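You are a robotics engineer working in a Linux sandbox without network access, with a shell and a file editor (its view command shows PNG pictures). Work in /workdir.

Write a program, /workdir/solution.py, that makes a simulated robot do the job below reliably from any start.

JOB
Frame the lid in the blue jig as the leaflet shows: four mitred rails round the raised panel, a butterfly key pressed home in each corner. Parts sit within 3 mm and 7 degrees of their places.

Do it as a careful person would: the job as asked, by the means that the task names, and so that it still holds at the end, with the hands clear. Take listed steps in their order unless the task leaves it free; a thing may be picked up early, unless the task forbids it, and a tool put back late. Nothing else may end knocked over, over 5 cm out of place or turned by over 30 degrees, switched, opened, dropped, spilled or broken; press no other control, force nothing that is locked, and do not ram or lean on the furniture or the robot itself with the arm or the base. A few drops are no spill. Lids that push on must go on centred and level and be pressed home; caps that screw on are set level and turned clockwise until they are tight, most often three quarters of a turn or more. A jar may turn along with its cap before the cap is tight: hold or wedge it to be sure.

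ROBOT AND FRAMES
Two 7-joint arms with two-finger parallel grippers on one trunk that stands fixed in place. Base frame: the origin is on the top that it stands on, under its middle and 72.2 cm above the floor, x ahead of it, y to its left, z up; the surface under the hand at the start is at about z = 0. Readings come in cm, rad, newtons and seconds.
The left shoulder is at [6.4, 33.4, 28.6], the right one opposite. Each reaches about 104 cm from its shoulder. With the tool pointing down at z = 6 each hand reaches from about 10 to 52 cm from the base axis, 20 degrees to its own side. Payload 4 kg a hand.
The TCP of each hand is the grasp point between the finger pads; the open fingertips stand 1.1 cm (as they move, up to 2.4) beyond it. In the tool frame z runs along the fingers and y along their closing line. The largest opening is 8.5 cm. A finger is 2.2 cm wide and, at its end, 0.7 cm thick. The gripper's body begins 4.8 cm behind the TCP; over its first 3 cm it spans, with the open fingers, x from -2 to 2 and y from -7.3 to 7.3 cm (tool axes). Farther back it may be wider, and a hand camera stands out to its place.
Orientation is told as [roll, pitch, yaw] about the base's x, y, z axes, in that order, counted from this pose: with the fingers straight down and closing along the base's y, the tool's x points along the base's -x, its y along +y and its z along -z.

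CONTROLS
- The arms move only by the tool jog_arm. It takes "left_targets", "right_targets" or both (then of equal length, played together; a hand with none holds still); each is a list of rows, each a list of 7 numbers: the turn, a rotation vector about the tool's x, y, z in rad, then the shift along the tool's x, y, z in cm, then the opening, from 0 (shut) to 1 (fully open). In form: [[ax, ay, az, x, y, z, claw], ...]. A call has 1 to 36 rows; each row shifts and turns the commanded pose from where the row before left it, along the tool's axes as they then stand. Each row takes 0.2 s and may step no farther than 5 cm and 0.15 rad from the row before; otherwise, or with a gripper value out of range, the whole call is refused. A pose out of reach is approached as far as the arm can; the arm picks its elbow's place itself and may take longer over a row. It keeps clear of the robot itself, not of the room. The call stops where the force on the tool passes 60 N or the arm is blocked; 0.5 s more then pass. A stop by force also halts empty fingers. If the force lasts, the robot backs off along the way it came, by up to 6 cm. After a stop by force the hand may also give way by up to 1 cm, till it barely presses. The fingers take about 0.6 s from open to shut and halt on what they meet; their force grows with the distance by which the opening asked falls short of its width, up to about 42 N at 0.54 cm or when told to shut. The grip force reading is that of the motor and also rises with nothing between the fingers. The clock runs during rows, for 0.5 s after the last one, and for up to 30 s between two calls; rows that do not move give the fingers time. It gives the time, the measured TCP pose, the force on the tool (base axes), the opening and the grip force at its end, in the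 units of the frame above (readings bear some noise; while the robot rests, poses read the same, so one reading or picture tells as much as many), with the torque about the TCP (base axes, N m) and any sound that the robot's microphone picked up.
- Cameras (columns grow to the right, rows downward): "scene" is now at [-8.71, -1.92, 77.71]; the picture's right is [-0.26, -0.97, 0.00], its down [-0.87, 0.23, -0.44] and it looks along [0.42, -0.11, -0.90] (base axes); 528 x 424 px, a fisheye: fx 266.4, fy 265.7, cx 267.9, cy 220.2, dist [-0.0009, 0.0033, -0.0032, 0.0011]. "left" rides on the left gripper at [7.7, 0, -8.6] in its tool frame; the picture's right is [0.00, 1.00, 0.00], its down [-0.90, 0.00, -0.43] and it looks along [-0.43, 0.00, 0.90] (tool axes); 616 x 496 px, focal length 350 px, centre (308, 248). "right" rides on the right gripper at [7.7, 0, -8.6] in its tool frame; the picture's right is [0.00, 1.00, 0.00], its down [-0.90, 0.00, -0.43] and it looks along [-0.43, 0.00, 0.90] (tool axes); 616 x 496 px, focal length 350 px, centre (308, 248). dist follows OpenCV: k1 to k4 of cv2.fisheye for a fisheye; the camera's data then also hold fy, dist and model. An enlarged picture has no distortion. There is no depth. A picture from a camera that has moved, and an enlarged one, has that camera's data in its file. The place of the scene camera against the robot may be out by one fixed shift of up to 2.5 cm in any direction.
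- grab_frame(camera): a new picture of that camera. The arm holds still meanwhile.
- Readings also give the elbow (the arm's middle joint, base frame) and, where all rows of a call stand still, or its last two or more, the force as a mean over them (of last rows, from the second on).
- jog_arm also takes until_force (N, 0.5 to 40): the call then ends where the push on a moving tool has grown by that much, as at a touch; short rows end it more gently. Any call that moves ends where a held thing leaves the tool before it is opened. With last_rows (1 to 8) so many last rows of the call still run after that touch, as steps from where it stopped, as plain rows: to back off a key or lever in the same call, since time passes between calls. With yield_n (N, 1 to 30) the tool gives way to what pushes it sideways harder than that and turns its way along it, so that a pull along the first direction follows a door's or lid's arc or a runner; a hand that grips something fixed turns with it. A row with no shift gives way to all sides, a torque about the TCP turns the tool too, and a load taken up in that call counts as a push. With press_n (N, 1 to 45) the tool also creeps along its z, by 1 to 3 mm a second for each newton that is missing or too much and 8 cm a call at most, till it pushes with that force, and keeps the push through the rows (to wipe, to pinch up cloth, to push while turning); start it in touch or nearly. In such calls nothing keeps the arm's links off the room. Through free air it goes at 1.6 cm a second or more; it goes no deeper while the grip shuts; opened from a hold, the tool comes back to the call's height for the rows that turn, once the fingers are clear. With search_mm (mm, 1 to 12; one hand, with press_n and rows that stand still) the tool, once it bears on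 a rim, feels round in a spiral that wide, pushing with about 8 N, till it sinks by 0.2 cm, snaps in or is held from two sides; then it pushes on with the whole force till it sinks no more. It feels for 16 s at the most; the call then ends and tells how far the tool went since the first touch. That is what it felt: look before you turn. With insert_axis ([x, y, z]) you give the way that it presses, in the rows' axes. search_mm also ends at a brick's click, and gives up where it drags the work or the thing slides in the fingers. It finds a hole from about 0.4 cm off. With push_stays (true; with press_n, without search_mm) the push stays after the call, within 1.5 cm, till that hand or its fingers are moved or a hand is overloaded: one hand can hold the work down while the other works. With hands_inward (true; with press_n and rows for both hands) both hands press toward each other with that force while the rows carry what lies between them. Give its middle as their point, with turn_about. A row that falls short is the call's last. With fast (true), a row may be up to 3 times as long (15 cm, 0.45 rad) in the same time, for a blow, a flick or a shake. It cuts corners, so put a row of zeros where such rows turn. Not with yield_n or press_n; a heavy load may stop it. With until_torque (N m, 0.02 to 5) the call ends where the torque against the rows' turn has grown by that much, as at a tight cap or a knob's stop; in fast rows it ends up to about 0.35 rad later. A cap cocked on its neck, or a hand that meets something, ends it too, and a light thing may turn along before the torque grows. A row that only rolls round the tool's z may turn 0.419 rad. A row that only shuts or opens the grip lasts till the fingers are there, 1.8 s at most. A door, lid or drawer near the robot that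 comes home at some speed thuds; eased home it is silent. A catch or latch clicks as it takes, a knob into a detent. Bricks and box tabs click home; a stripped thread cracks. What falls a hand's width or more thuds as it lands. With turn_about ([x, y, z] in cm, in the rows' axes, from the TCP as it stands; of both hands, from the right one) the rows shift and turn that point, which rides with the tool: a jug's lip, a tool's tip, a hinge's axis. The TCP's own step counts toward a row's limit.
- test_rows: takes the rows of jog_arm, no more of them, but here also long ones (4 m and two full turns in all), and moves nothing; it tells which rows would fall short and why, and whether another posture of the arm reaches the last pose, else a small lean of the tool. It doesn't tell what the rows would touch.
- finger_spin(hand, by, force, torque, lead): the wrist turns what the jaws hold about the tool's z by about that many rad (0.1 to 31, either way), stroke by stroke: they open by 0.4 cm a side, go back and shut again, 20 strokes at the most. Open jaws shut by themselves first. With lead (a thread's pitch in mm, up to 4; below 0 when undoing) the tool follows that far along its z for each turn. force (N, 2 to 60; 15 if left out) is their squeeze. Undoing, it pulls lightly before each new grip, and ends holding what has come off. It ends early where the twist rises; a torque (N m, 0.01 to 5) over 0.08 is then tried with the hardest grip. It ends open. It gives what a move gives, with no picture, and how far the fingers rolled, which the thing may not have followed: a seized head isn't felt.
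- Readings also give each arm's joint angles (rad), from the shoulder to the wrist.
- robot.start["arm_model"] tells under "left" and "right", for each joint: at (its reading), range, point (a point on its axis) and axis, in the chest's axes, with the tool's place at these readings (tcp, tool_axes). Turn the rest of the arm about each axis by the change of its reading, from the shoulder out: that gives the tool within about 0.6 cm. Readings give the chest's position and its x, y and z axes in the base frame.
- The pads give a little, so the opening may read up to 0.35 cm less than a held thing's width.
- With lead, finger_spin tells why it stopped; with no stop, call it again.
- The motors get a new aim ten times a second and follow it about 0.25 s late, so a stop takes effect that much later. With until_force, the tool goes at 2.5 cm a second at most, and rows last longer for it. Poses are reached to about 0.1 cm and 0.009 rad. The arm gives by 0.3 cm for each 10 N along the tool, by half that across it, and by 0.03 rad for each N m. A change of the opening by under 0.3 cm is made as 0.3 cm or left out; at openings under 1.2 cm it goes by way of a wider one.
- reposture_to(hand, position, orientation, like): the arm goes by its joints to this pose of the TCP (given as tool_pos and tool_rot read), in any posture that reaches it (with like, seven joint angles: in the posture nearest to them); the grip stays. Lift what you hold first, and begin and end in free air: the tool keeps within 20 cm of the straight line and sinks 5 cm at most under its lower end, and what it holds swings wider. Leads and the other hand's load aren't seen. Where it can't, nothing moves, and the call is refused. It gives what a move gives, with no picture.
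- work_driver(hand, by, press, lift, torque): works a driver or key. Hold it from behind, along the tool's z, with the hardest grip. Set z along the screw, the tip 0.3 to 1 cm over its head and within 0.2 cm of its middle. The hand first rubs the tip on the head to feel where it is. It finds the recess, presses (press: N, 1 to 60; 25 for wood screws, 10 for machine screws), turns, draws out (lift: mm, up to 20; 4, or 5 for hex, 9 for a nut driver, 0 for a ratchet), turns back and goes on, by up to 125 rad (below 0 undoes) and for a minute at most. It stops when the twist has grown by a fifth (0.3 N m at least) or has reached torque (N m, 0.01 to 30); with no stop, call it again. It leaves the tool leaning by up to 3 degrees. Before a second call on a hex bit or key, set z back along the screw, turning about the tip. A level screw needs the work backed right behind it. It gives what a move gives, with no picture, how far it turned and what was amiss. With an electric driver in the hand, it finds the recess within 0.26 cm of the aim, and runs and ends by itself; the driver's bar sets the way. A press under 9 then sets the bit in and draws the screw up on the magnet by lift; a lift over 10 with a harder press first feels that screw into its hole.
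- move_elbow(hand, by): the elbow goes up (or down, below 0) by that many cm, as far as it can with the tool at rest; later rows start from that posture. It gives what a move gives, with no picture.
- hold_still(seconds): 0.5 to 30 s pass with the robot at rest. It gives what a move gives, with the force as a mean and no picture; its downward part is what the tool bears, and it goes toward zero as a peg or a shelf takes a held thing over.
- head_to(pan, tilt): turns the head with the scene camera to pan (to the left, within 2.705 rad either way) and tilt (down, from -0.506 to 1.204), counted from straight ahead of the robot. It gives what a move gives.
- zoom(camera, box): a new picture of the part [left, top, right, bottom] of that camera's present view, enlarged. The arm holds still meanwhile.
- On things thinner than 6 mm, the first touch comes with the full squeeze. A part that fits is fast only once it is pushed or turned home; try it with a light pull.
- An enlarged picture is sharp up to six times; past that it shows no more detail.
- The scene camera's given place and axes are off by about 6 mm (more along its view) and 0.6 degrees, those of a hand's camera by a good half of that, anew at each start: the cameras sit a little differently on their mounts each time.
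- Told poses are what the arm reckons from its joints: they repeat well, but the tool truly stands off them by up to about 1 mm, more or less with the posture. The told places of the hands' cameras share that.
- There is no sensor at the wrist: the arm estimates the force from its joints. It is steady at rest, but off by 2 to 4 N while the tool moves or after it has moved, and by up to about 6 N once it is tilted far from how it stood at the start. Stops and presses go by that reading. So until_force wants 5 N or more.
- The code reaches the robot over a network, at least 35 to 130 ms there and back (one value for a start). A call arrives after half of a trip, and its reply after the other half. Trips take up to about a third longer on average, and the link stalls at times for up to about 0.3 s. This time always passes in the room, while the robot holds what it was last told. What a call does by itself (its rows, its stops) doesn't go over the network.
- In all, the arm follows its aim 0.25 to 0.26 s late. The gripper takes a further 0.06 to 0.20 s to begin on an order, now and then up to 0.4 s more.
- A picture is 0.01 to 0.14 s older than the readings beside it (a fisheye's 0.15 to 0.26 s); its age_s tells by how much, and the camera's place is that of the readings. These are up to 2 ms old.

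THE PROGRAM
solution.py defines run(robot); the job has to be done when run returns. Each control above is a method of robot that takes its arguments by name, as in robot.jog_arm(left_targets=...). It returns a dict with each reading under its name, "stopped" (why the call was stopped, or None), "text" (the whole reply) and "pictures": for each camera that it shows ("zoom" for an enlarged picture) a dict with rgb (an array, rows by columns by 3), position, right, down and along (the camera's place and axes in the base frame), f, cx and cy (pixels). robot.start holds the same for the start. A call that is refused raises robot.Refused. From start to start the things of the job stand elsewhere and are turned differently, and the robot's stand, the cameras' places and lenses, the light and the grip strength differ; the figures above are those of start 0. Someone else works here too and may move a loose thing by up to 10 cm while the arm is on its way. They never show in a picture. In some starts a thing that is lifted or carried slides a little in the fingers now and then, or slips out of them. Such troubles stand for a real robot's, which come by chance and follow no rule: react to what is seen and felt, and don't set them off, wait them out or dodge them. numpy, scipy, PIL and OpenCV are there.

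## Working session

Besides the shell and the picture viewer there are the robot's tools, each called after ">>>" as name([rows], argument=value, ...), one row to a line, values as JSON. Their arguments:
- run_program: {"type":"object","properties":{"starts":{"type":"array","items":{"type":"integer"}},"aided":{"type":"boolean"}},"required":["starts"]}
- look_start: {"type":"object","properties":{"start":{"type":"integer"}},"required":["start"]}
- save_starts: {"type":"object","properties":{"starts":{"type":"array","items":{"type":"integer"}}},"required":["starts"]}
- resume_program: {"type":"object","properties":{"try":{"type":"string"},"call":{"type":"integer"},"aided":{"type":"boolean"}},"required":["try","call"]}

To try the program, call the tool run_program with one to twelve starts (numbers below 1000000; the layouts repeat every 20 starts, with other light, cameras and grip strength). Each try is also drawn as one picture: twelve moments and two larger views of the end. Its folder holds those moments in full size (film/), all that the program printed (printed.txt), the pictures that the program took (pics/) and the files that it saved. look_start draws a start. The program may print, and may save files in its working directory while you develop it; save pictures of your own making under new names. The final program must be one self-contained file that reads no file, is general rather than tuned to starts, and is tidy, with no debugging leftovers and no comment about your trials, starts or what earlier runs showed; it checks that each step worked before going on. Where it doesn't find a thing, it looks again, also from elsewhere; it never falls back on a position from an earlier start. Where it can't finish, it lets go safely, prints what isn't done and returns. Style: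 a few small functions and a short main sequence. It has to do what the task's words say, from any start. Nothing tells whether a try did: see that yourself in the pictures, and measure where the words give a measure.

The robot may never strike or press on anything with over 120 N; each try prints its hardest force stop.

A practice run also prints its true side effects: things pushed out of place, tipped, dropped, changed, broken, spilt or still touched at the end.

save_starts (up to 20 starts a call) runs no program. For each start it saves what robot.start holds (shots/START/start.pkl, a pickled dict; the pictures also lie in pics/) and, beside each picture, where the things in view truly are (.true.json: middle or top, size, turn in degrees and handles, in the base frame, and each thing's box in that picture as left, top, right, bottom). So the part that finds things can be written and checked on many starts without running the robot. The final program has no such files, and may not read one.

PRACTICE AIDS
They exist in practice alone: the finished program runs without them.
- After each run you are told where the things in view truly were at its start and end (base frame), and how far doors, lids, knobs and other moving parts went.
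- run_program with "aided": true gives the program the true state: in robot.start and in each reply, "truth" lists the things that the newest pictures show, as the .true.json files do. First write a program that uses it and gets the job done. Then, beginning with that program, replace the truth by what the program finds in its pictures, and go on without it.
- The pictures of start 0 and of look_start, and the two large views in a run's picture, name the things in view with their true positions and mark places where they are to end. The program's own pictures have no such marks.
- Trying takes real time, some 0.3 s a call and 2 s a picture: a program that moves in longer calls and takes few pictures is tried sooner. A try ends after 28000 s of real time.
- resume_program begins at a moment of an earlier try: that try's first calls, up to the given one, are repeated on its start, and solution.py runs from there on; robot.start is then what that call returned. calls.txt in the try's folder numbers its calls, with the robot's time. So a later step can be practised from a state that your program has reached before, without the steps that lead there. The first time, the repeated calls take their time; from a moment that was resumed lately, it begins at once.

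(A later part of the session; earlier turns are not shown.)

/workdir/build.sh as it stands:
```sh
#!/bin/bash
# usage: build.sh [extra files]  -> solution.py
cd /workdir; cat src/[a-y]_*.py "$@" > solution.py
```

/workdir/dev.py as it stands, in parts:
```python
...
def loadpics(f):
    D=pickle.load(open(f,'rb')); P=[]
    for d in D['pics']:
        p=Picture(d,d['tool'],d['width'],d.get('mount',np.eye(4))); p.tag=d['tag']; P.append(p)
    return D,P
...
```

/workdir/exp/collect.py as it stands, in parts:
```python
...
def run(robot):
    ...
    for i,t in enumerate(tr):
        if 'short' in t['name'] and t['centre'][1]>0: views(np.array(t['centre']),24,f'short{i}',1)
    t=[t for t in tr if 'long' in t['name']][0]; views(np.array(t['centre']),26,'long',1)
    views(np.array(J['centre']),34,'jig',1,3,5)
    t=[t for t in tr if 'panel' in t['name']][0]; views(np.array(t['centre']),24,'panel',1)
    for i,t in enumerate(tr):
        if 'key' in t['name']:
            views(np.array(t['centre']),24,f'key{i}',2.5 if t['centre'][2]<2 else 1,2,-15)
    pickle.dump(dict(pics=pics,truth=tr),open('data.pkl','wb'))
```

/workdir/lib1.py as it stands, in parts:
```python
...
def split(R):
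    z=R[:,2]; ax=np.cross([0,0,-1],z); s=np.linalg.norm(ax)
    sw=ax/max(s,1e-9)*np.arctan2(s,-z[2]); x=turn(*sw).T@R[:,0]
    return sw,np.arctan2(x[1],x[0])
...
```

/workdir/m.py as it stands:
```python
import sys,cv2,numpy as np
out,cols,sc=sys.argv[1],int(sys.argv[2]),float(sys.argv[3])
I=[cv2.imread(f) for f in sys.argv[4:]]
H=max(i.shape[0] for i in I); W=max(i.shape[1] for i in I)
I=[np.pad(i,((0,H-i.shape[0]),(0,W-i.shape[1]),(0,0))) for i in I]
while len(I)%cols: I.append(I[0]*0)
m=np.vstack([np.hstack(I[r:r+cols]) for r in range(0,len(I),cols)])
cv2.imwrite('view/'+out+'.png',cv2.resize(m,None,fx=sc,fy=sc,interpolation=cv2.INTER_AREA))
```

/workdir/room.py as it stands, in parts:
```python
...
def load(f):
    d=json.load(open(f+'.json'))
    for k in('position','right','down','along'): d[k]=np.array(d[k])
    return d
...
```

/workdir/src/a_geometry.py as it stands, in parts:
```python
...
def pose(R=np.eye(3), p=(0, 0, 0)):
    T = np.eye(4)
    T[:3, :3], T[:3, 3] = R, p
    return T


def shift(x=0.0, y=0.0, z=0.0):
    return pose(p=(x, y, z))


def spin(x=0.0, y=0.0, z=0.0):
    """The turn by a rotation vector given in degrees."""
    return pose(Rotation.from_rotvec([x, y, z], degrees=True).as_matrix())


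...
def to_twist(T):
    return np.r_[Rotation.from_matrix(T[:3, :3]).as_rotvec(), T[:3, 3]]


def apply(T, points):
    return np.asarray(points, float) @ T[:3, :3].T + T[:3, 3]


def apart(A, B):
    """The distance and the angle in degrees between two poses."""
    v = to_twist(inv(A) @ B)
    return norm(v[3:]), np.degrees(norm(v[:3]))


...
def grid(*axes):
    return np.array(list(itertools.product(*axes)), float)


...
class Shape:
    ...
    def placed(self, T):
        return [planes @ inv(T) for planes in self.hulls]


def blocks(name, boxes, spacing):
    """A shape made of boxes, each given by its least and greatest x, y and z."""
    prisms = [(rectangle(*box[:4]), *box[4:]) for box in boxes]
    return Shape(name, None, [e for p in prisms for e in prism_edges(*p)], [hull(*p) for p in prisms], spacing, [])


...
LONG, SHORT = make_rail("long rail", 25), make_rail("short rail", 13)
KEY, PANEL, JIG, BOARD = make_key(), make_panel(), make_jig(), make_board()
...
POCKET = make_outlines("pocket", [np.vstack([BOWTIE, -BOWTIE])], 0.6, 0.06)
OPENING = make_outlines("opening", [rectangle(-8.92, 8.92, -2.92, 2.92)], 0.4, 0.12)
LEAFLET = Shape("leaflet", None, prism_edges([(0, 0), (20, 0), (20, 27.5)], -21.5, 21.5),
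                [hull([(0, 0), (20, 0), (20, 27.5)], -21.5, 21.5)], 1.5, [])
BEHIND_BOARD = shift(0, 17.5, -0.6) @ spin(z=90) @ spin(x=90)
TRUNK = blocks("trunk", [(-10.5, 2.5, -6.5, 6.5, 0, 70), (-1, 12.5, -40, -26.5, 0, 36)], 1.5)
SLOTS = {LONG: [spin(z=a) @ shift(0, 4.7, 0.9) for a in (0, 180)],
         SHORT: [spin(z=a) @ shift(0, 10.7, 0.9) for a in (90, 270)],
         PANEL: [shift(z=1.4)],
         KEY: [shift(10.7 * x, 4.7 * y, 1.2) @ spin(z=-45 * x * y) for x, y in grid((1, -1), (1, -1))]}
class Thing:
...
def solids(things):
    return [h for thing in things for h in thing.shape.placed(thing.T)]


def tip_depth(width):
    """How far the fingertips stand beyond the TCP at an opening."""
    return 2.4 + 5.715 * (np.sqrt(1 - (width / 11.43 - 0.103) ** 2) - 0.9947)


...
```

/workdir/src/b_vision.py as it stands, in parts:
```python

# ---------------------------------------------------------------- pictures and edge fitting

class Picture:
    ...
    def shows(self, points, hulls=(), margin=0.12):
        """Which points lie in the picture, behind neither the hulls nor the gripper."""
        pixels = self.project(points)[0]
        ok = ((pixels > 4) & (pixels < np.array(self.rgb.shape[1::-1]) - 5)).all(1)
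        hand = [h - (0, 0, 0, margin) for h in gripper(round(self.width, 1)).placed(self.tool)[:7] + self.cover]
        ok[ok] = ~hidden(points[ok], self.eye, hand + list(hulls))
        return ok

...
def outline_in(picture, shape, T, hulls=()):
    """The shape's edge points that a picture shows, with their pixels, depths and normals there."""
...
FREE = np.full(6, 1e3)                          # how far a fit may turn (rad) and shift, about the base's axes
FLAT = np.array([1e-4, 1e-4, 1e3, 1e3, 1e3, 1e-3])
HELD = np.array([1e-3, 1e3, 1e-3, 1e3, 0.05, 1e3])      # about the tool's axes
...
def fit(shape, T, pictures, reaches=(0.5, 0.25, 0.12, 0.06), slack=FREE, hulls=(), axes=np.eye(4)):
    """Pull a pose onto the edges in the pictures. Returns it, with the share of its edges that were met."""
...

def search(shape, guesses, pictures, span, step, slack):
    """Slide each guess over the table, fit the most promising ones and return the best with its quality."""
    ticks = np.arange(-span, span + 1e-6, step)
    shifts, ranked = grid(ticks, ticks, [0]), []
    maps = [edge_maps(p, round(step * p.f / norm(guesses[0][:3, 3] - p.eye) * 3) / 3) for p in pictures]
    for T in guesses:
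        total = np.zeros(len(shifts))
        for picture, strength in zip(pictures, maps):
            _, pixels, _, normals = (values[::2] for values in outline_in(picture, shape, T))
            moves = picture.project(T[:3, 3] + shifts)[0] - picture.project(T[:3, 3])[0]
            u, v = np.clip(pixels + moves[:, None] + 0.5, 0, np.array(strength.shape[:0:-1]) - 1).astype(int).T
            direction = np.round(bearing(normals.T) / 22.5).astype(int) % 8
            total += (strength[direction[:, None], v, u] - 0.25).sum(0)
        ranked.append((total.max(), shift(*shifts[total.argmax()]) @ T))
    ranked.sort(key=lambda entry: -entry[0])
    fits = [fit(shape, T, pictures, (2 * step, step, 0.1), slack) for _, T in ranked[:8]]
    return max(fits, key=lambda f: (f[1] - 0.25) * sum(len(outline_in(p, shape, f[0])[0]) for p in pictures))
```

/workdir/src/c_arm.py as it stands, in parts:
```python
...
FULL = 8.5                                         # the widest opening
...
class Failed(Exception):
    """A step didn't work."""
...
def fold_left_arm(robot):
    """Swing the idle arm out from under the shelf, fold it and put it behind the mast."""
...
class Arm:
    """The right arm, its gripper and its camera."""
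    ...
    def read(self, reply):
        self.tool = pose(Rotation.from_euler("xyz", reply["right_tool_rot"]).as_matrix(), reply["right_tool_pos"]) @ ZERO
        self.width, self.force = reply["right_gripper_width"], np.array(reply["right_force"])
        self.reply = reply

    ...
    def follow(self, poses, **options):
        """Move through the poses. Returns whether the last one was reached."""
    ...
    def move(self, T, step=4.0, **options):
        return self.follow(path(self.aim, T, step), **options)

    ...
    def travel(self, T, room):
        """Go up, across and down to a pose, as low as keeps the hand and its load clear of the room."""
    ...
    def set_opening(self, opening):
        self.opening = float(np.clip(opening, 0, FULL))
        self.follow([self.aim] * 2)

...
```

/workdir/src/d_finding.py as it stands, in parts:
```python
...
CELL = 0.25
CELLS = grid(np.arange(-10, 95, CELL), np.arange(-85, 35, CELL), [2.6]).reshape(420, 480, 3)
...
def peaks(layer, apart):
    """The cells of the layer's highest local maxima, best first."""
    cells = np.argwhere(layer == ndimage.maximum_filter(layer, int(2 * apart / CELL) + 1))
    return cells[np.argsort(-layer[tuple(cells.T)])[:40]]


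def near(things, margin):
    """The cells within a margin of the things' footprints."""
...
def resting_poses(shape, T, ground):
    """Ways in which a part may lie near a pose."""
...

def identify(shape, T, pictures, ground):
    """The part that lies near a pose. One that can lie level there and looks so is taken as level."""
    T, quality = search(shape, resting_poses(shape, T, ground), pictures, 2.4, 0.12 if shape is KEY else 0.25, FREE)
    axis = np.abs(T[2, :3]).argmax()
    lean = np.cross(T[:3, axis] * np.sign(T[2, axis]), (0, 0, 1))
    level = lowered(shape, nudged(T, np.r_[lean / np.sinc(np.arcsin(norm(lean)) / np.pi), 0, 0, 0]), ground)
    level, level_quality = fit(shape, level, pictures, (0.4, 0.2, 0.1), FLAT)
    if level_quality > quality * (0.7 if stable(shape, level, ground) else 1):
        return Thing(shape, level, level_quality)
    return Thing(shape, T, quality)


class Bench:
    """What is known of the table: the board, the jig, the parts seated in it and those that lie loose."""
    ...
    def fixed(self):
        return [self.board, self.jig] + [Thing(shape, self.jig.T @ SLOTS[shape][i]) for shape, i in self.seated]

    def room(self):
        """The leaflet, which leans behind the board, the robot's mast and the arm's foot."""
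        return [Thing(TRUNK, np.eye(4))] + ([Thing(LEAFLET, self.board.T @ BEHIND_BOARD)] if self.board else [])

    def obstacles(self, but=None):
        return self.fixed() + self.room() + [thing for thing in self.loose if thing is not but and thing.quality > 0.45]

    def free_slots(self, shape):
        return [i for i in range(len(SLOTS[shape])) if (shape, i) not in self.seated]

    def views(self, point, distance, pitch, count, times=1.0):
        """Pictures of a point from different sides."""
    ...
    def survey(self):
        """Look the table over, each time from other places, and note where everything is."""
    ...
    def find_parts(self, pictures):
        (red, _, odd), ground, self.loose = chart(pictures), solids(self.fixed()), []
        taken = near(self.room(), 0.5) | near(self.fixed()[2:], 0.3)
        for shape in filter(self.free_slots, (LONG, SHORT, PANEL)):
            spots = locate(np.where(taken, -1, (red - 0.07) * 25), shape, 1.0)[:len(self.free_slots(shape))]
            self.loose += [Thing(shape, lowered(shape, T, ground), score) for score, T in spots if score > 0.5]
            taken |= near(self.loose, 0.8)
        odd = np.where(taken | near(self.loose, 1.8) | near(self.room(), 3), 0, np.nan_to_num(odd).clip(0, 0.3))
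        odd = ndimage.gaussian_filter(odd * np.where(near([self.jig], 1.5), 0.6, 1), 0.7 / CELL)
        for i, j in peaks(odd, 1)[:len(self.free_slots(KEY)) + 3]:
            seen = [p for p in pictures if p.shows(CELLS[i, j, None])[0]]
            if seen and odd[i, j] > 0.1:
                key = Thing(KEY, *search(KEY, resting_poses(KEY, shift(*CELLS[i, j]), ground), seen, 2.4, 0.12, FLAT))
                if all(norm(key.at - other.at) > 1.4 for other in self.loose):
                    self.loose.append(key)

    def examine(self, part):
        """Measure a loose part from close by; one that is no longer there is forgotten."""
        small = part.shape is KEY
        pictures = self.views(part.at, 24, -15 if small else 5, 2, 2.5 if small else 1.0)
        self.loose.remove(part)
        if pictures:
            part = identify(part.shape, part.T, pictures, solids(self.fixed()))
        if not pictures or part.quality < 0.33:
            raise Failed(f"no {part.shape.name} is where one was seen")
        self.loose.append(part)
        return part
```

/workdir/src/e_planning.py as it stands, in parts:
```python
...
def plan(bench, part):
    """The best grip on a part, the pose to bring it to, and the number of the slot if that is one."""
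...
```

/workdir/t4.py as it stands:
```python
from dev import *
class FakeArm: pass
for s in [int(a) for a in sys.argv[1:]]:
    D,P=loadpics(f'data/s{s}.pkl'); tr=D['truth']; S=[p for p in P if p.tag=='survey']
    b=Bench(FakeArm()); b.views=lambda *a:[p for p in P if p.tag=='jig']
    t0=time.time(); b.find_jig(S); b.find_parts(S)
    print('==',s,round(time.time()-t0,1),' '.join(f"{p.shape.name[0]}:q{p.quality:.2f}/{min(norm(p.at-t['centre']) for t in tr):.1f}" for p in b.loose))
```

```bash
cd /workdir && python - <<'E'
s=open('src/a_geometry.py').read()
s=s.replace('''TRUNK = blocks("trunk", [(-10.5, 2.5, -6.5, 6.5, 0, 70), (-1, 12.5, -40, -26.5, 0, 36)], 1.5)''','''MAST, FOOT = blocks("mast", [(-10.5, 2.5, -6.5, 6.5, 0, 70)], 1.5), blocks("foot", [(-1, 12.5, -40, -26.5, 0, 36)], 1.5)''')
open('src/a_geometry.py','w').write(s)
s=open('src/d_finding.py').read()
s=s.replace('''        return [Thing(TRUNK, np.eye(4))] + ([Thing(LEAFLET, self.board.T @ BEHIND_BOARD)] if self.board else [])''','''        leaflet = [Thing(LEAFLET, self.board.T @ BEHIND_BOARD)] if self.board else []
        return [Thing(MAST, np.eye(4)), Thing(FOOT, np.eye(4))] + leaflet''')
old=s[s.index("        odd = np.where(taken"):s.index("    def examine")]
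new='''        odd = np.nan_to_num(odd).clip(0, 0.3) * np.where(near([self.jig], 1.5), 0.6, 1)
        odd[taken | near(self.loose, 1.8) | near(self.room(), 3)] = 0
        for _ in range(len(self.free_slots(KEY)) + 4):
            cell = CELLS[tuple(peaks(ndimage.gaussian_filter(odd, 0.7 / CELL), 1)[0])]
            seen = [p for p in pictures if p.shows(cell[None])[0]] or pictures
            guesses = resting_poses(KEY, shift(*cell), ground)
            key = Thing(KEY, *search(KEY, guesses, seen, 2.4, 0.12, FLAT, [thing.at for thing in self.loose]))
            odd[near([key], 0.6) | (norm(CELLS - cell, axis=2) < 1.2)] = 0
            self.loose += [key] * (key.quality > 0.33)

'''
s=s.replace(old,new)
s=s.replace("def identify(shape, T, pictures, ground):","def identify(shape, T, pictures, ground, others):").replace("0.12 if shape is KEY else 0.25, FREE)","0.12 if shape is KEY else 0.25, FREE, others)")
s=s.replace("part = identify(part.shape, part.T, pictures, solids(self.fixed()))","others = [thing.at for thing in self.loose if thing.quality > 0.4]\n            part = identify(part.shape, part.T, pictures, solids(self.fixed()), others)").replace("thing.quality > 0.45]","thing.quality > 0.4]")
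open('src/d_finding.py','w').write(s)
s=open('src/b_vision.py').read()
s=s.replace('''step, slack):
    """Slide each guess over the table, fit the most promising ones and return the best with its quality."""
    ticks = np.arange(-span, span + 1e-6, step)
    shifts, ranked = grid(ticks, ticks, [0]), []
''','''step, slack, others=()):
    """Slide each guess over the table, though not onto other parts; fit the most promising and return the best."""
    ticks = np.arange(-span, span + 1e-6, step)
    shifts, ranked = grid(ticks, ticks, [0]), []
    for point in others:
        shifts = shifts[norm((guesses[0][:3, 3] + shifts - point)[:, :2], axis=1) > 1.5]
''')
open('src/b_vision.py','w').write(s)
E
cat > src/f_work.py <<'E'


# ---------------------------------------------------------------- picking and placing

ABOUT_TIPS = shift(y=1.8) @ spin(z=6) @ shift(y=-1.8)
WAY_IN = {LONG: [shift(0, -1.5, 1.4) @ ABOUT_TIPS, shift(0, -1.5, 0.25) @ ABOUT_TIPS, shift(0, -0.25, 0.2), shift(0, 0.15, 0.15)],
          SHORT: [shift(0, 0.35, 2.2), shift(0, 0.35, 1.25), shift(0, -0.13, 1.25), shift(0, -0.13, 0.25), shift(0, 0.06, 0.15)],
          PANEL: [shift(z=2.15), shift(z=0.3)],
          KEY: [shift(z=2.1), shift(z=0.75)]}
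TARGET = {PANEL: OPENING, KEY: POCKET}


def pick(arm, bench, part, grip):
    """Take a part, after a last look at whether it still lies there."""
    arm.set_opening(grip.opening)
    if not arm.travel(shift(z=3.5) @ part.T @ grip.tool, bench.room()):
        raise Failed(f"the {part.shape.name} is out of reach")
    picture = arm.picture(part.at, 2.5 if part.shape is KEY else 1)
    T, quality = fit(part.shape, part.T, [picture], (0.4, 0.2, 0.1), FLAT)
    note("pick", picture, [Thing(part.shape, T)], quality, apart(T, part.T))
    bench.loose.remove(part)
    if quality < 0.3:
        raise Failed(f"the {part.shape.name} has moved")
    arm.move(T @ grip.tool @ shift(z=-2.5))
    if not arm.move(T @ grip.tool, 0.5, until_force=10):
        raise Failed(f"the fingers met something beside the {part.shape.name}")
    arm.set_opening(0)
    if abs(arm.width + 0.15 - grip.width) > 0.4:
        raise Failed(f"the {part.shape.name} wasn't gripped")
    arm.load = Thing(part.shape, inv(grip.tool))


def measure_load(arm, picture):
    """Find how the load sits in the jaws."""
    shape, picture.cover = arm.load.shape, []
    T, quality = fit(shape, arm.tool @ arm.load.T, [picture], (0.4, 0.2, 0.1, 0.06), HELD, axes=arm.tool)
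    note("load", picture, [Thing(shape, T)], quality, to_twist(inv(arm.tool) @ T @ inv(arm.load.T)))
    arm.load.T, picture.cover = inv(arm.tool) @ T, shape.placed(T)


def measure_place(bench, shape, slot, picture):
    """Find a slot in a picture."""
    place = bench.jig.T @ SLOTS[shape][slot]
    if shape in TARGET:
        T, quality = fit(TARGET[shape], place, [picture], (0.25, 0.12, 0.06), FLAT)
        note("place", picture, [Thing(TARGET[shape], T)], quality, to_twist(inv(place) @ T))
        return T
    T, quality = fit(JIG, bench.jig.T, [picture], (0.4, 0.2, 0.1, 0.06), FLAT, solids(bench.fixed()[2:]))
    note("place", picture, [Thing(JIG, T)], quality, to_twist(inv(place) @ T @ SLOTS[shape][slot]))
    bench.jig.T = T
    return T @ SLOTS[shape][slot]


def seat(arm, bench, goal, slot):
    """Bring the load into its slot."""
    shape = arm.load.shape
    place = bench.jig.T @ SLOTS[shape][slot]
    alike, way = inv(place) @ goal, WAY_IN[shape]
    tool = lambda step: place @ step @ alike @ inv(arm.load.T)
    arm.travel(tool(shift(z=2) @ way[0]), bench.room())
    for _ in range(2):
        picture = arm.picture(place[:3, 3] + (0, 0, 2), 2.5 if shape is KEY else 1)
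        measure_load(arm, picture)
        place = measure_place(bench, shape, slot, picture)
        arm.move(tool(way[0]), 1)
        note("hover", None, [], to_twist(inv(place @ way[0] @ alike) @ arm.tool @ arm.load.T))
    for step in way[1:]:
        done = arm.move(tool(step), 0.25, until_force=8)
        note("step", None, [], done, to_twist(inv(place) @ arm.tool @ arm.load.T @ inv(alike)), arm.force)
        if not done and shape in TARGET:
            arm.follow([arm.aim] * 3, press_n=10, search_mm=3)
            note("search", None, [], arm.reply["text"].split("head pan")[1][20:400], to_twist(inv(place) @ arm.tool @ arm.load.T @ inv(alike)), arm.force)
    if shape is not KEY:
        arm.move(shift(z=-0.6) @ arm.aim, 0.1, until_force=6)
        note("floor", None, [], to_twist(inv(place) @ arm.tool @ arm.load.T @ inv(alike)), arm.force)
    let_go(arm)
    bench.seated.append((shape, slot))
    if shape is KEY:
        press(arm, place)


def press(arm, place):
    arm.set_opening(0)
    top = shift(*place[:3, 3]) @ shift(z=1.2 + tip_depth(0)) @ pose(arm.aim[:3, :3])
    arm.move(shift(z=1.2) @ top)
    arm.move(shift(z=-0.5) @ top, 0.25, until_force=6)
    note("touch", None, [], arm.tool[2, 3] - top[2, 3], arm.force)
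    arm.follow([arm.aim] * 8, press_n=32)
    note("press", None, [], arm.tool[2, 3] - top[2, 3], arm.force, arm.reply["text"].split("head pan")[1][20:400])
    arm.aim = arm.tool
    arm.move(shift(z=4) @ top)


def let_go(arm):
    arm.set_opening(arm.width + 1.0)
    arm.load = None
    arm.move(arm.aim @ shift(z=-3), 1)


def park(arm, bench, goal):
    """Set the load down on the board."""
    shape = arm.load.shape
    arm.travel(shift(z=2.5) @ goal @ inv(arm.load.T), bench.room())
    measure_load(arm, arm.picture(apply(arm.tool, arm.load.at), 2.5 if shape is KEY else 1))
    arm.move(shift(z=-0.3) @ goal @ inv(arm.load.T), 0.25, until_force=6)
    note("park", None, [], to_twist(inv(goal) @ arm.tool @ arm.load.T), arm.force)
    bench.loose.append(Thing(shape, arm.tool @ arm.load.T))
    let_go(arm)


def fit_one(arm, bench, shape):
    if not any(thing.shape is shape for thing in bench.loose):
        bench.survey()
    parts = [thing for thing in bench.loose if thing.shape is shape]
    if not parts:
        raise Failed(f"no {shape.name} was found")
    arm.set_opening(FULL)
    part = bench.examine(max(parts, key=lambda thing: thing.quality))
    grip, goal, slot = plan(bench, part)
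    note("plan", None, [], shape.name, part.at, part.T[2, :3], round(part.quality, 2), grip[2:], slot, part)
    pick(arm, bench, part, grip)
    if slot is None:
        park(arm, bench, goal)
    else:
        seat(arm, bench, goal, slot)


def run(robot):
    fold_left_arm(robot)
    arm = Arm(robot)
    bench = Bench(arm)
    bench.survey()
    for shape in SLOTS:
        for _ in range(3 * len(SLOTS[shape]) + 2):
            if bench.free_slots(shape):
                try:
                    fit_one(arm, bench, shape)
                except Failed as trouble:
                    print(trouble)
                    let_go(arm)
    arm.set_opening(FULL)
    note("end", bench.views(bench.jig.at, 24, 25, 1)[0], bench.fixed()[1:])
E
cat > exp/debug.py <<'E'


import pickle, time
_LOG, _T0 = [], time.time()
np.set_printoptions(precision=3, suppress=True, linewidth=220)
def _fmt(v):
    if isinstance(v, Thing):
        tr = [t for t in _TRUTH if v.shape.name.split()[0] in t['name']]
        t = min(tr, key=lambda t: norm(v.at - t['centre'])) if tr else None
        return f"TRUE d={(v.at - t['centre']).round(2)} tilt {t['tilt']}" if t else ''
    if isinstance(v, (float, np.floating)): return f'{v:.2f}'
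    if isinstance(v, tuple): return '(' + ' '.join(map(_fmt, v)) + ')'
    if isinstance(v, np.ndarray) and v.shape == (6,): return f'r{np.degrees(v[:3]).round(2)} t{v[3:].round(3)}'
    if isinstance(v, np.ndarray): return str(v.round(2))
    return str(v).replace('\n', ' | ')
def note(tag, picture, things, *values):
    print(f'{_CALLS[0]:3d} {tag:6}', *map(_fmt, values))
    if picture is not None:
        im = np.clip(picture.rgb[..., ::-1], 0, 255).astype(np.uint8)
        im = cv2.resize(im, None, fx=1.5, fy=1.5, interpolation=cv2.INTER_CUBIC)
        for i, t in enumerate(things):
            for u, v in (outline_in(picture, t.shape, t.T)[1] + .5) * 1.5 - .5:
                cv2.circle(im, (int(round(u * 8)), int(round(v * 8))), 6, (0, 255, 0), -1, cv2.LINE_AA, 3)
        cv2.putText(im, f'{_CALLS[0]} {tag}', (8, 30), 0, 1, (0, 255, 255), 2)
        cv2.imwrite(f'n{_CALLS[0]:03d}_{len(_LOG):03d}{tag}.jpg', im, [1, 88])
        _LOG.append(dict(tag=tag, call=_CALLS[0], things=[(t.shape.name, t.T) for t in things], id=picture.id))
_CALLS, _TRUTH, _PICS = [0], [], []
class _Spy:
    def __init__(self, robot): self._r = robot; self.start = robot.start; self.Refused = robot.Refused; _TRUTH[:] = robot.start.get('truth', [])
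    def __getattr__(self, name):
        def call(**k):
            r = getattr(self._r, name)(**k); _CALLS[0] += 1
            if r.get('truth') and r.get('pictures'): _TRUTH[:] = r['truth']
            extra = [k for k in r if 'leant' in k or 'sound' in k or 'heard' in k]
            if extra: print(f'{_CALLS[0]:3d} !!', {k: r[k] for k in extra})
            if r.get('stopped') and 'push' not in r['stopped']: print(f'{_CALLS[0]:3d} stopped:', r['stopped'][:150])
            return r
        return call
_picture = Arm.picture
def _spy_picture(self, *a, **k):
    p = _picture(self, *a, **k); C = p.told; p.id = len(_PICS)
    _PICS.append(dict(jpg=cv2.imencode('.png', p.rgb.astype(np.uint8))[1], f=p.f, cx=p.centre[0] + .5, cy=p.centre[1] + .5, right=C[:3, 0], down=C[:3, 1], along=C[:3, 2], position=C[:3, 3], tool=p.tool, width=p.width, mount=self.mount, tag=str(_CALLS[0]), truth=list(_TRUTH), load=self.load and (self.load.shape.name, self.load.T.copy())))
    return p
Arm.picture = _spy_picture
_run = run
def run(robot):
    try: _run(_Spy(robot))
    finally:
        pickle.dump(dict(pics=_PICS, log=_LOG), open('data.pkl', 'wb')); print('calls', _CALLS[0], 'pics', len(_PICS), 'real s', round(time.time() - _T0))
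E
sed -i 's/        p=Picture(d,d/        if "jpg" in d: d["rgb"]=cv2.imdecode(d["jpg"],1)\n        p=Picture(d,d/' dev.py
(python t4.py 20 1 27 > view/o1.txt 2>&1 &  python t4.py 17 19 7 > view/o2.txt 2>&1; wait); cat view/o1.txt view/o2.txt; ./build.sh exp/debug.py; python -c "import solution"; df -h /workdir | tail -1
```

```text
== 20 32.9 l:q0.88/0.2 l:q0.86/0.3 s:q0.88/0.2 s:q0.82/0.5 p:q0.72/0.2 k:q0.51/0.1 k:q0.43/0.1 k:q0.47/0.0 k:q0.46/0.1
== 1 16.6 l:q0.87/0.2 l:q0.85/0.1 s:q0.90/0.3 s:q0.87/0.3 p:q0.62/0.4 k:q0.56/0.2 k:q0.49/0.2 k:q0.45/0.2
== 27 24.1 l:q0.85/0.1 l:q0.85/0.4 s:q0.88/0.2 s:q0.86/0.4 p:q0.63/0.3 k:q0.67/0.1 k:q0.63/0.1 k:q0.69/0.0 k:q0.39/19.8
== 17 27.1 l:q0.88/0.2 l:q0.85/0.4 s:q0.88/0.4 s:q0.88/0.7 p:q0.80/0.9 k:q0.48/0.1 k:q0.54/0.1 k:q0.60/0.1 k:q0.73/0.1
== 19 28.6 l:q0.89/0.4 l:q0.80/0.5 s:q0.87/0.1 s:q0.82/0.8 p:q0.83/1.3 k:q0.72/13.3 k:q0.64/0.2 k:q0.73/0.2 k:q0.83/0.1
== 7 25.7 l:q0.85/0.2 l:q0.84/0.2 s:q0.88/0.1 s:q0.85/0.6 p:q0.65/0.1 k:q0.77/0.2 k:q0.74/0.2 k:q0.70/0.1
/dev/vda        252G  2.1G   80G   3% /
```

>>> run_program(starts=[2], aided=true)

```text
start 2: the program ran to its end; ended at 462 s after 262 calls; force stops 0; side effects: none; picture: runs/010_start2/film.png
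truly, at the start (base frame, cm): blue framing jig middle [40.7, -24.4, 2.7], turned -45.0 degrees; long mitred rail middle [26.3, -9.8, 2.1], turned 45.0 degrees; short mitred rail middle [11.9, -3.8, 2.1], turned 45.0 degrees; long mitred rail middle [21.2, -4.7, 2.1], turned 45.0 degrees; short mitred rail middle [29.6, 13.4, 2.1], turned -38.0 degrees; raised pine panel middle [54.4, -41.0, 2.6], turned 45.0 degrees; maple butterfly key middle [63.9, -56.7, 2.4], turned -111.0 degrees; maple butterfly key middle [51.4, -56.9, 1.2], turned -75.0 degrees; maple butterfly key middle [70.8, -45.3, 2.4], turned 54.0 degrees; maple butterfly key middle [66.5, -39.8, 2.4], turned -175.0 degrees; framed lid leaflet middle [62.7, -3.4, 13.3], turned -45.0 degrees; lid parts board middle [42.8, -22.3, 0.6], turned -45.0 degrees
truly, at the end (base frame, cm): blue framing jig middle [40.7, -24.4, 2.7], turned -45.0 degrees; long mitred rail middle [44.0, -21.1, 4.1], turned 135.0 degrees; short mitred rail middle [48.3, -32.0, 4.1], turned 45.0 degrees; long mitred rail middle [37.4, -27.7, 4.1], turned -45.0 degrees; short mitred rail middle [33.1, -16.8, 4.1], turned -135.0 degrees; raised pine panel middle [61.3, -36.1, 2.6], turned 46.0 degrees; maple butterfly key middle [44.9, -35.3, 5.2], turned -180.0 degrees; maple butterfly key middle [36.4, -13.5, 5.2], turned 0.0 degrees; maple butterfly key middle [29.8, -20.2, 5.2], turned 90.0 degrees; maple butterfly key middle [51.6, -28.7, 5.2], turned -90.0 degrees; lid parts board middle [42.8, -22.3, 0.6], turned -45.0 degrees; framed lid leaflet middle [62.7, -3.4, 13.3], turned -45.0 degrees
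ad   0.65 r[ 0.    0.73 -0.  ] t[-0.122 -0.005 -0.023]
222 place  0.80 r[ 0.   -0.   -0.73] t[-0.041  0.032 -0.   ]
223 hover  r[-0.49  0.    0.38] t[0.141 0.011 0.047]
224 load   0.63 r[ 0.    0.17 -0.  ] t[-0.01  -0.024  0.009]
224 place  0.88 r[-0.    0.    0.69] t[ 0.103 -0.036  0.   ]
225 hover  r[-0.2  -0.17  0.4 ] t[0.064 0.033 0.059]
226 stopped: stopped in row 6 (right hand): the force on the tool changed by as much as was asked; the commanded pose now lies on the row's line, as far along as t
226 step   False r[0.2  0.11 0.4 ] t[-0.14   0.038  1.619] [0.2 1.2 2.1]
227 stopped: stopped in row 3 (right hand): it sank and bears again, or is held from two sides; the commanded pose is now the measured one
227 search 01] | stopped in row 3 (right hand): it sank and bears again, or is held from two sides; the commanded pose is now the measured one r[ 0.89 -0.18 -0.92] t[-0.152 -0.211  0.597] [0.6 0.6 2. ]
232 stopped: stopped in row 4 (right hand): the force on the tool changed by as much as was asked; the commanded pose now lies on the row's line, as far along as t
232 touch  0.78 [0.4 0.9 1.8]
233 press  0.73 [-4.2 -1.9 31.3] 01]
239 plan   key [ 70.79 -45.29   2.4 ] [-0.  0.  1.] 0.83 (2.40 4.00 2 0 0) 3 TRUE d=[-0.11  0.01  0.  ] tilt 0
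242 pick   0.84 (0.12 0.98)
247 load   0.78 r[ 0.    1.27 -0.  ] t[-0.2    0.024  0.299]
247 place  0.86 r[ 0.    0.   -0.77] t[ 0.    -0.062 -0.   ]
248 hover  r[ 0.04  0.3  -0.05] t[ 0.075  0.057 -0.071]
249 load   0.78 r[ 0.    0.19 -0.  ] t[ 0.029 -0.001 -0.033]
249 place  0.90 r[ 0.    0.   -0.48] t[-0.007 -0.086 -0.   ]
250 hover  r[-0.15  0.29 -0.34] t[ 0.059 -0.017  0.001]
251 stopped: stopped in row 5 (right hand): the force on the tool changed by as much as was asked; the commanded pose now lies on the row's line, as far along as t
251 step   False r[ 0.15 -0.29 -0.34] t[-0.02   0.068  1.501] [ 1.  -0.8  1.1]
252 stopped: stopped in row 3 (right hand): it sank and bears again, or is held from two sides; the commanded pose is now the measured one
252 search 01] | stopped in row 3 (right hand): it sank and bears again, or is held from two sides; the commanded pose is now the measured one r[0.27 0.28 0.04] t[ 0.067 -0.235  0.52 ] [0.7 1.9 1.4]
257 stopped: stopped in row 4 (right hand): the force on the tool changed by as much as was asked; the commanded pose now lies on the row's line, as far along as t
257 touch  0.80 [0.7 0.2 1. ]
258 press  0.75 [-3.6 -0.7 31.4] 01]
262 end   
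calls 262 pics 67 real s 781
```

```bash
cd /workdir && cut -c1-210 runs/010_start2/printed.txt | grep -v "stopped: stopped in row" | head -110; ls runs/010_start2
```

```text
 25 plan   long rail [21.14 -4.7   2.1 ] [0. 0. 1.] 0.75 (3.60 5.20 2 1 0) 1 TRUE d=[-0.06 -0.    0.  ] tilt 0
 28 pick   0.78 (0.05 0.15)
 33 load   0.83 r[0.   0.36 0.07] t[-0.004  0.094 -0.024]
 33 place  0.68 r[-0.    0.   -0.02] t[-0.058  0.031  0.   ]
 34 hover  r[0.12 0.26 0.01] t[-0.019  0.005  0.047]
 35 load   0.84 r[0.   0.01 0.03] t[ 0.012 -0.015 -0.02 ]
 35 place  0.71 r[0.   0.   0.07] t[-0.003 -0.032 -0.   ]
 36 hover  r[ 0.12  0.27 -0.08] t[ 0.004 -0.083  0.086]
 37 step   True r[0.1  0.28 5.92] t[ 0.166 -1.537  0.316] [ 0.3 -0.7 -0.7]
 38 step   True r[-0.12  0.1   0.13] t[ 0.04  -0.263  0.19 ] [-0.8  4.  -1.1]
 39 step   True r[-0.29  0.1  -0.1 ] t[0.047 0.088 0.209] [ 1.   4.2 -1.4]
 40 floor  r[-0.12  0.27 -0.09] t[0.028 0.051 0.086] [ 0.2  2.3 -0.8]
 47 plan   long rail [26.2  -9.78  2.1 ] [ 0. -0.  1.] 0.76 (3.60 5.20 2 1 0) 0 TRUE d=[-0.1   0.02  0.  ] tilt 0
 50 pick   0.82 (0.06 0.03)
 55 load   0.85 r[ 0.   -0.19 -0.04] t[0.217 0.026 0.005]
 55 place  0.67 r[-0.   -0.   -0.19] t[ 0.012 -0.007  0.   ]
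 56 hover  r[-0.12  0.09  0.12] t[ 0.014 -0.064 -0.03 ]
 57 load   0.84 r[ 0.    0.13 -0.01] t[ 0.025  0.013 -0.013]
 57 place  0.66 r[-0.    0.    0.03] t[-0.07   0.021 -0.   ]
 58 hover  r[-0.01  0.21  0.05] t[ 0.067 -0.066  0.004]
 59 step   True r[-0.08  0.21  6.1 ] t[ 0.205 -1.575  0.224] [ 0.1 -0.2  0. ]
 60 step   True r[-0.01  0.44  0.37] t[-0.006 -0.287  0.127] [-0.5  0.3  0.1]
 61 step   True r[-0.12  0.33  0.26] t[0.004 0.076 0.095] [-0.9  0.3  0.2]
 62 floor  r[-0.07  0.21  0.15] t[0.029 0.076 0.084] [-0.9  0.6  0.7]
 69 plan   short rail [11.84 -3.86  2.1 ] [ 0. -0.  1.] 0.83 (3.60 5.20 2 1 0) 1 TRUE d=[-0.06 -0.06  0.  ] tilt 0
 72 pick   0.92 (0.04 0.00)
 77 load   0.90 r[ 0.    0.28 -0.  ] t[ 0.054 -0.05  -0.089]
 77 place  0.73 r[-0.   -0.    0.44] t[-0.041  0.041 -0.   ]
 78 hover  r[ 0.01  0.28 -0.36] t[ 0.004 -0.068 -0.016]
 79 load   0.89 r[ 0.   -0.09 -0.  ] t[-0.045  0.027 -0.022]
 79 place  0.80 r[ 0.   -0.   -0.23] t[ 0.007 -0.007  0.   ]
 80 hover  r[ 0.01  0.19 -0.13] t[ 0.051 -0.027  0.045]
 81 step   True r[ 0.01  0.19 -0.13] t[0.002 0.316 1.235] [1.  0.1 0.2]
 82 step   True r[ 0.12  0.18 -0.13] t[ 0.058 -0.076  1.265] [ 1.3 -1.5 -0.4]
 83 step   True r[ 0.12  0.18 -0.13] t[ 0.03  -0.09   0.315] [ 0.5 -3.6  2.2]
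 84 step   True r[-0.11  0.19 -0.13] t[ 0.009 -0.033  0.105] [-0.9  0.2  0.3]
 85 floor  r[ 0.01  0.19 -0.13] t[ 0.009 -0.002  0.085] [-1.1  1.1  0.9]
 92 plan   short rail [29.5  13.39  2.1 ] [ 0. -0.  1.] 0.84 (3.60 5.20 2 1 0) 0 TRUE d=[-0.1  -0.01  0.  ] tilt 0
 95 pick   0.92 (0.03 0.12)
100 load   0.90 r[-0.    0.09 -0.02] t[-0.368 -0.055  0.023]
100 place  0.73 r[-0.   -0.   -0.28] t[ 0.012 -0.024 -0.   ]
101 hover  r[0.22 0.14 0.05] t[-0.038  0.074 -0.061]
102 load   0.91 r[-0.    0.08  0.  ] t[ 0.021  0.029 -0.041]
102 place  0.74 r[0.   0.   0.07] t[-0.006 -0.028  0.   ]
103 hover  r[ 0.21  0.05 -0.03] t[-0.007  0.045  0.019]
104 step   True r[ 0.21  0.05 -0.03] t[-0.036  0.366  1.219] [0.6 1.3 0.3]
105 step   True r[ 0.21  0.22 -0.03] t[-0.039 -0.086  1.191] [-0.1  1.8 -0.4]
106 step   True r[-0.02  0.4   0.09] t[-0.059 -0.094  0.192] [0.9 2.3 0.1]
107 step   True r[-0.02  0.34  0.09] t[-0.001  0.047  0.131] [0.7 1.6 1.2]
108 floor  r[-0.07 -0.06  0.09] t[-0.038  0.052  0.079] [0.5 2.1 0.7]
115 plan   panel [ 54.35 -41.01   2.6 ] [-0.  0.  1.] 0.73 (4.10 5.70 2 1 0) 0 TRUE d=[-0.05 -0.01  0.  ] tilt 0
118 pick   0.16 (0.40 1.43)
the panel has moved
the jig wasn't found
the jig wasn't found
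the jig wasn't found
the jig wasn't found
165 plan   key [ 66.36 -39.76   2.4 ] [-0. -0.  1.] 0.71 (2.40 4.00 2 0 0) 0 TRUE d=[-0.14  0.04  0.  ] tilt 0
168 pick   0.79 (0.07 0.53)
173 load   0.77 r[-0.    0.77  0.  ] t[-0.395  0.045  0.129]
173 place  0.88 r[ 0.    0.   -0.27] t[-0.084 -0.017 -0.   ]
174 hover  r[-0.09  0.3   0.24] t[-0.09  -0.052 -0.087]
175 load   0.73 r[-0.    0.01  0.  ] t[ 0.226 -0.021 -0.22 ]
175 place  0.00 r[-0. -0.  0.] t[0. 0. 0.]
176 hover  r[-0.1   0.3  -0.15] t[-0.115  0.046 -0.099]
177 step   False r[-0.3  -0.13 -0.15] t[0.107 0.087 1.782] [-1.1  0.   2.3]
178 search 01] | stopped in row 3 (right hand): it sank and bears again, or is held from two sides; the commanded pose is now the measured one r[-0.3   0.21 -0.04] t[-0.037  0.017  0.782] [-1.4  0.7  2.5]
183 touch  0.80 [0.8 0.9 0.5]
184 press  0.75 [-7.2 -1.  32.2] 01]
190 plan   key [ 63.81 -56.76   2.4 ] [-0. -0.  1.] 0.77 (2.40 4.00 2 0 0) 1 TRUE d=[-0.09 -0.06  0.  ] tilt 0
193 pick   0.89 (0.05 0.43)
198 load   0.70 r[-0.    2.55  0.  ] t[-0.141  0.144  0.204]
198 place  0.86 r[-0.    0.    1.37] t[ 0.012  0.114 -0.   ]
199 hover  r[ 0.48  0.22 -0.2 ] t[-0.054  0.096  0.043]
200 load   0.63 r[ 0.   -0.27 -0.  ] t[ 0.125 -0.002 -0.158]
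200 place  0.95 r[-0.    0.    0.62] t[ 0.05   0.129 -0.   ]
201 hover  r[ 0.11  0.28 -0.31] t[-0.031  0.063  0.045]
202 step   True r[ 0.23  0.34 -0.31] t[-0.093  0.119  0.785] [-0.4  0.9  0.5]
207 touch  0.81 [-0.5  0.4  0.8]
208 press  0.75 [-9.  -0.1 31.6] 01]
214 plan   key [ 51.27 -56.94   1.2 ] [-0. -0.  1.] 0.75 (2.40 4.00 2 0 0) 2 TRUE d=[-0.13 -0.04  0.  ] tilt 0
217 pick   0.68 (0.02 0.34)
222 load   0.65 r[ 0.    0.73 -0.  ] t[-0.122 -0.005 -0.023]
222 place  0.80 r[ 0.   -0.   -0.73] t[-0.041  0.032 -0.   ]
223 hover  r[-0.49  0.    0.38] t[0.141 0.011 0.047]
224 load   0.63 r[ 0.    0.17 -0.  ] t[-0.01  -0.024  0.009]
224 place  0.88 r[-0.    0.    0.69] t[ 0.103 -0.036  0.   ]
225 hover  r[-0.2  -0.17  0.4 ] t[0.064 0.033 0.059]
226 step   False r[0.2  0.11 0.4 ] t[-0.14   0.038  1.619] [0.2 1.2 2.1]
227 search 01] | stopped in row 3 (right hand): it sank and bears again, or is held from two sides; the commanded pose is now the measured one r[ 0.89 -0.18 -0.92] t[-0.152 -0.211  0.597] [0.6 0.6 2. ]
232 touch  0.78 [0.4 0.9 1.8]
233 press  0.73 [-4.2 -1.9 31.3] 01]
239 plan   key [ 70.79 -45.29   2.4 ] [-0.  0.  1.] 0.83 (2.40 4.00 2 0 0) 3 TRUE d=[-0.11  0.01  0.  ] tilt 0
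242 pick   0.84 (0.12 0.98)
247 load   0.78 r[ 0.    1.27 -0.  ] t[-0.2    0.024  0.299]
247 place  0.86 r[ 0.    0.   -0.77] t[ 0.    -0.062 -0.   ]
248 hover  r[ 0.04  0.3  -0.05] t[ 0.075  0.057 -0.071]
249 load   0.78 r[ 0.    0.19 -0.  ] t[ 0.029 -0.001 -0.033]
249 place  0.90 r[ 0.    0.   -0.48] t[-0.007 -0.086 -0.   ]
250 hover  r[-0.15  0.29 -0.34] t[ 0.059 -0.017  0.001]
251 step   False r[ 0.15 -0.29 -0.34] t[-0.02   0.068  1.501] [ 1.  -0.8  1.1]
252 search 01] | stopped in row 3 (right hand): it sank and bears again, or is held from two sides; the commanded pose is now the measured one r[0.27 0.28 0.04] t[ 0.067 -0.235  0.52 ] [0.7 1.9 1.4]
257 touch  0.80 [0.7 0.2 1. ]
258 press  0.75 [-3.6 -0.7 31.4] 01]
262 end   
calls 262 pics 67 real s 781
calls.txt
data.pkl
film
film.png
n028_000pick.jpg
n033_001load.jpg
n033_002place.jpg
n035_003load.jpg
n035_004place.jpg
n050_005pick.jpg
n055_006load.jpg
n055_007place.jpg
n057_008load.jpg
n057_009place.jpg
n072_010pick.jpg
n077_011load.jpg
n077_012place.jpg
n079_013load.jpg
n079_014place.jpg
n095_015pick.jpg
n100_016load.jpg
n100_017place.jpg
n102_018load.jpg
n102_019place.jpg
n118_020pick.jpg
n168_021pick.jpg
n173_022load.jpg
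n173_023place.jpg
n175_024load.jpg
n175_025place.jpg
n193_026pick.jpg
n198_027load.jpg
n198_028place.jpg
n200_029load.jpg
n200_030place.jpg
n217_031pick.jpg
n222_032load.jpg
n222_033place.jpg
n224_034load.jpg
n224_035place.jpg
n242_036pick.jpg
n247_037load.jpg
n247_038place.jpg
n249_039load.jpg
n249_040place.jpg
n262_041end.jpg
pics
printed.txt
solution.py
```

View /workdir/runs/010_start2/film.png

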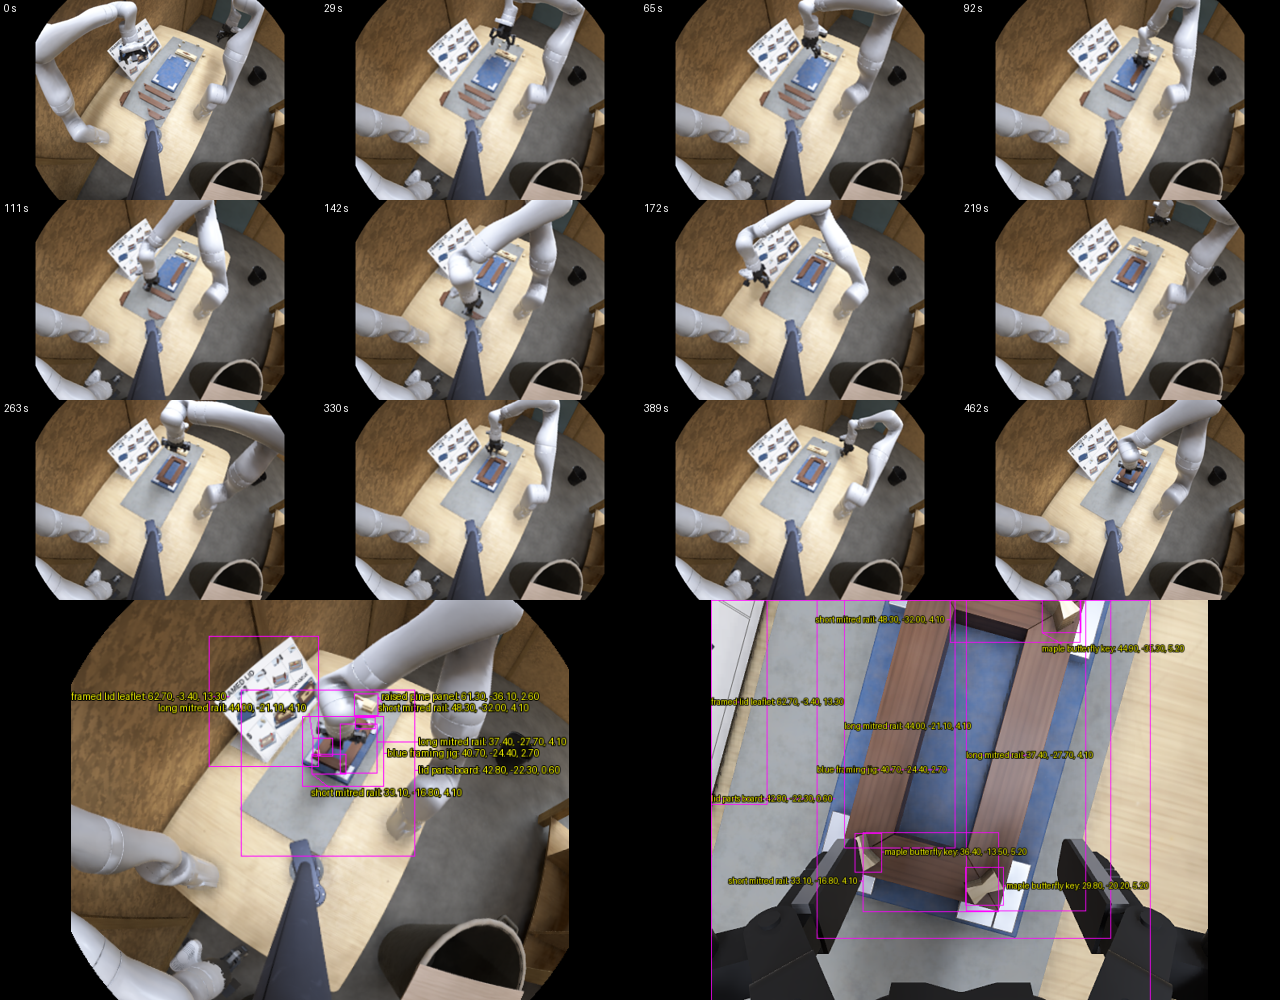

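```bash
cd /workdir && python m.py a 3 0.66 runs/010_start2/n033_001load.jpg runs/010_start2/n079_013load.jpg runs/010_start2/n102_019place.jpg runs/010_start2/n198_027load.jpg runs/010_start2/n200_030place.jpg runs/010_start2/n262_041end.jpg
```

```text
(no output)
```

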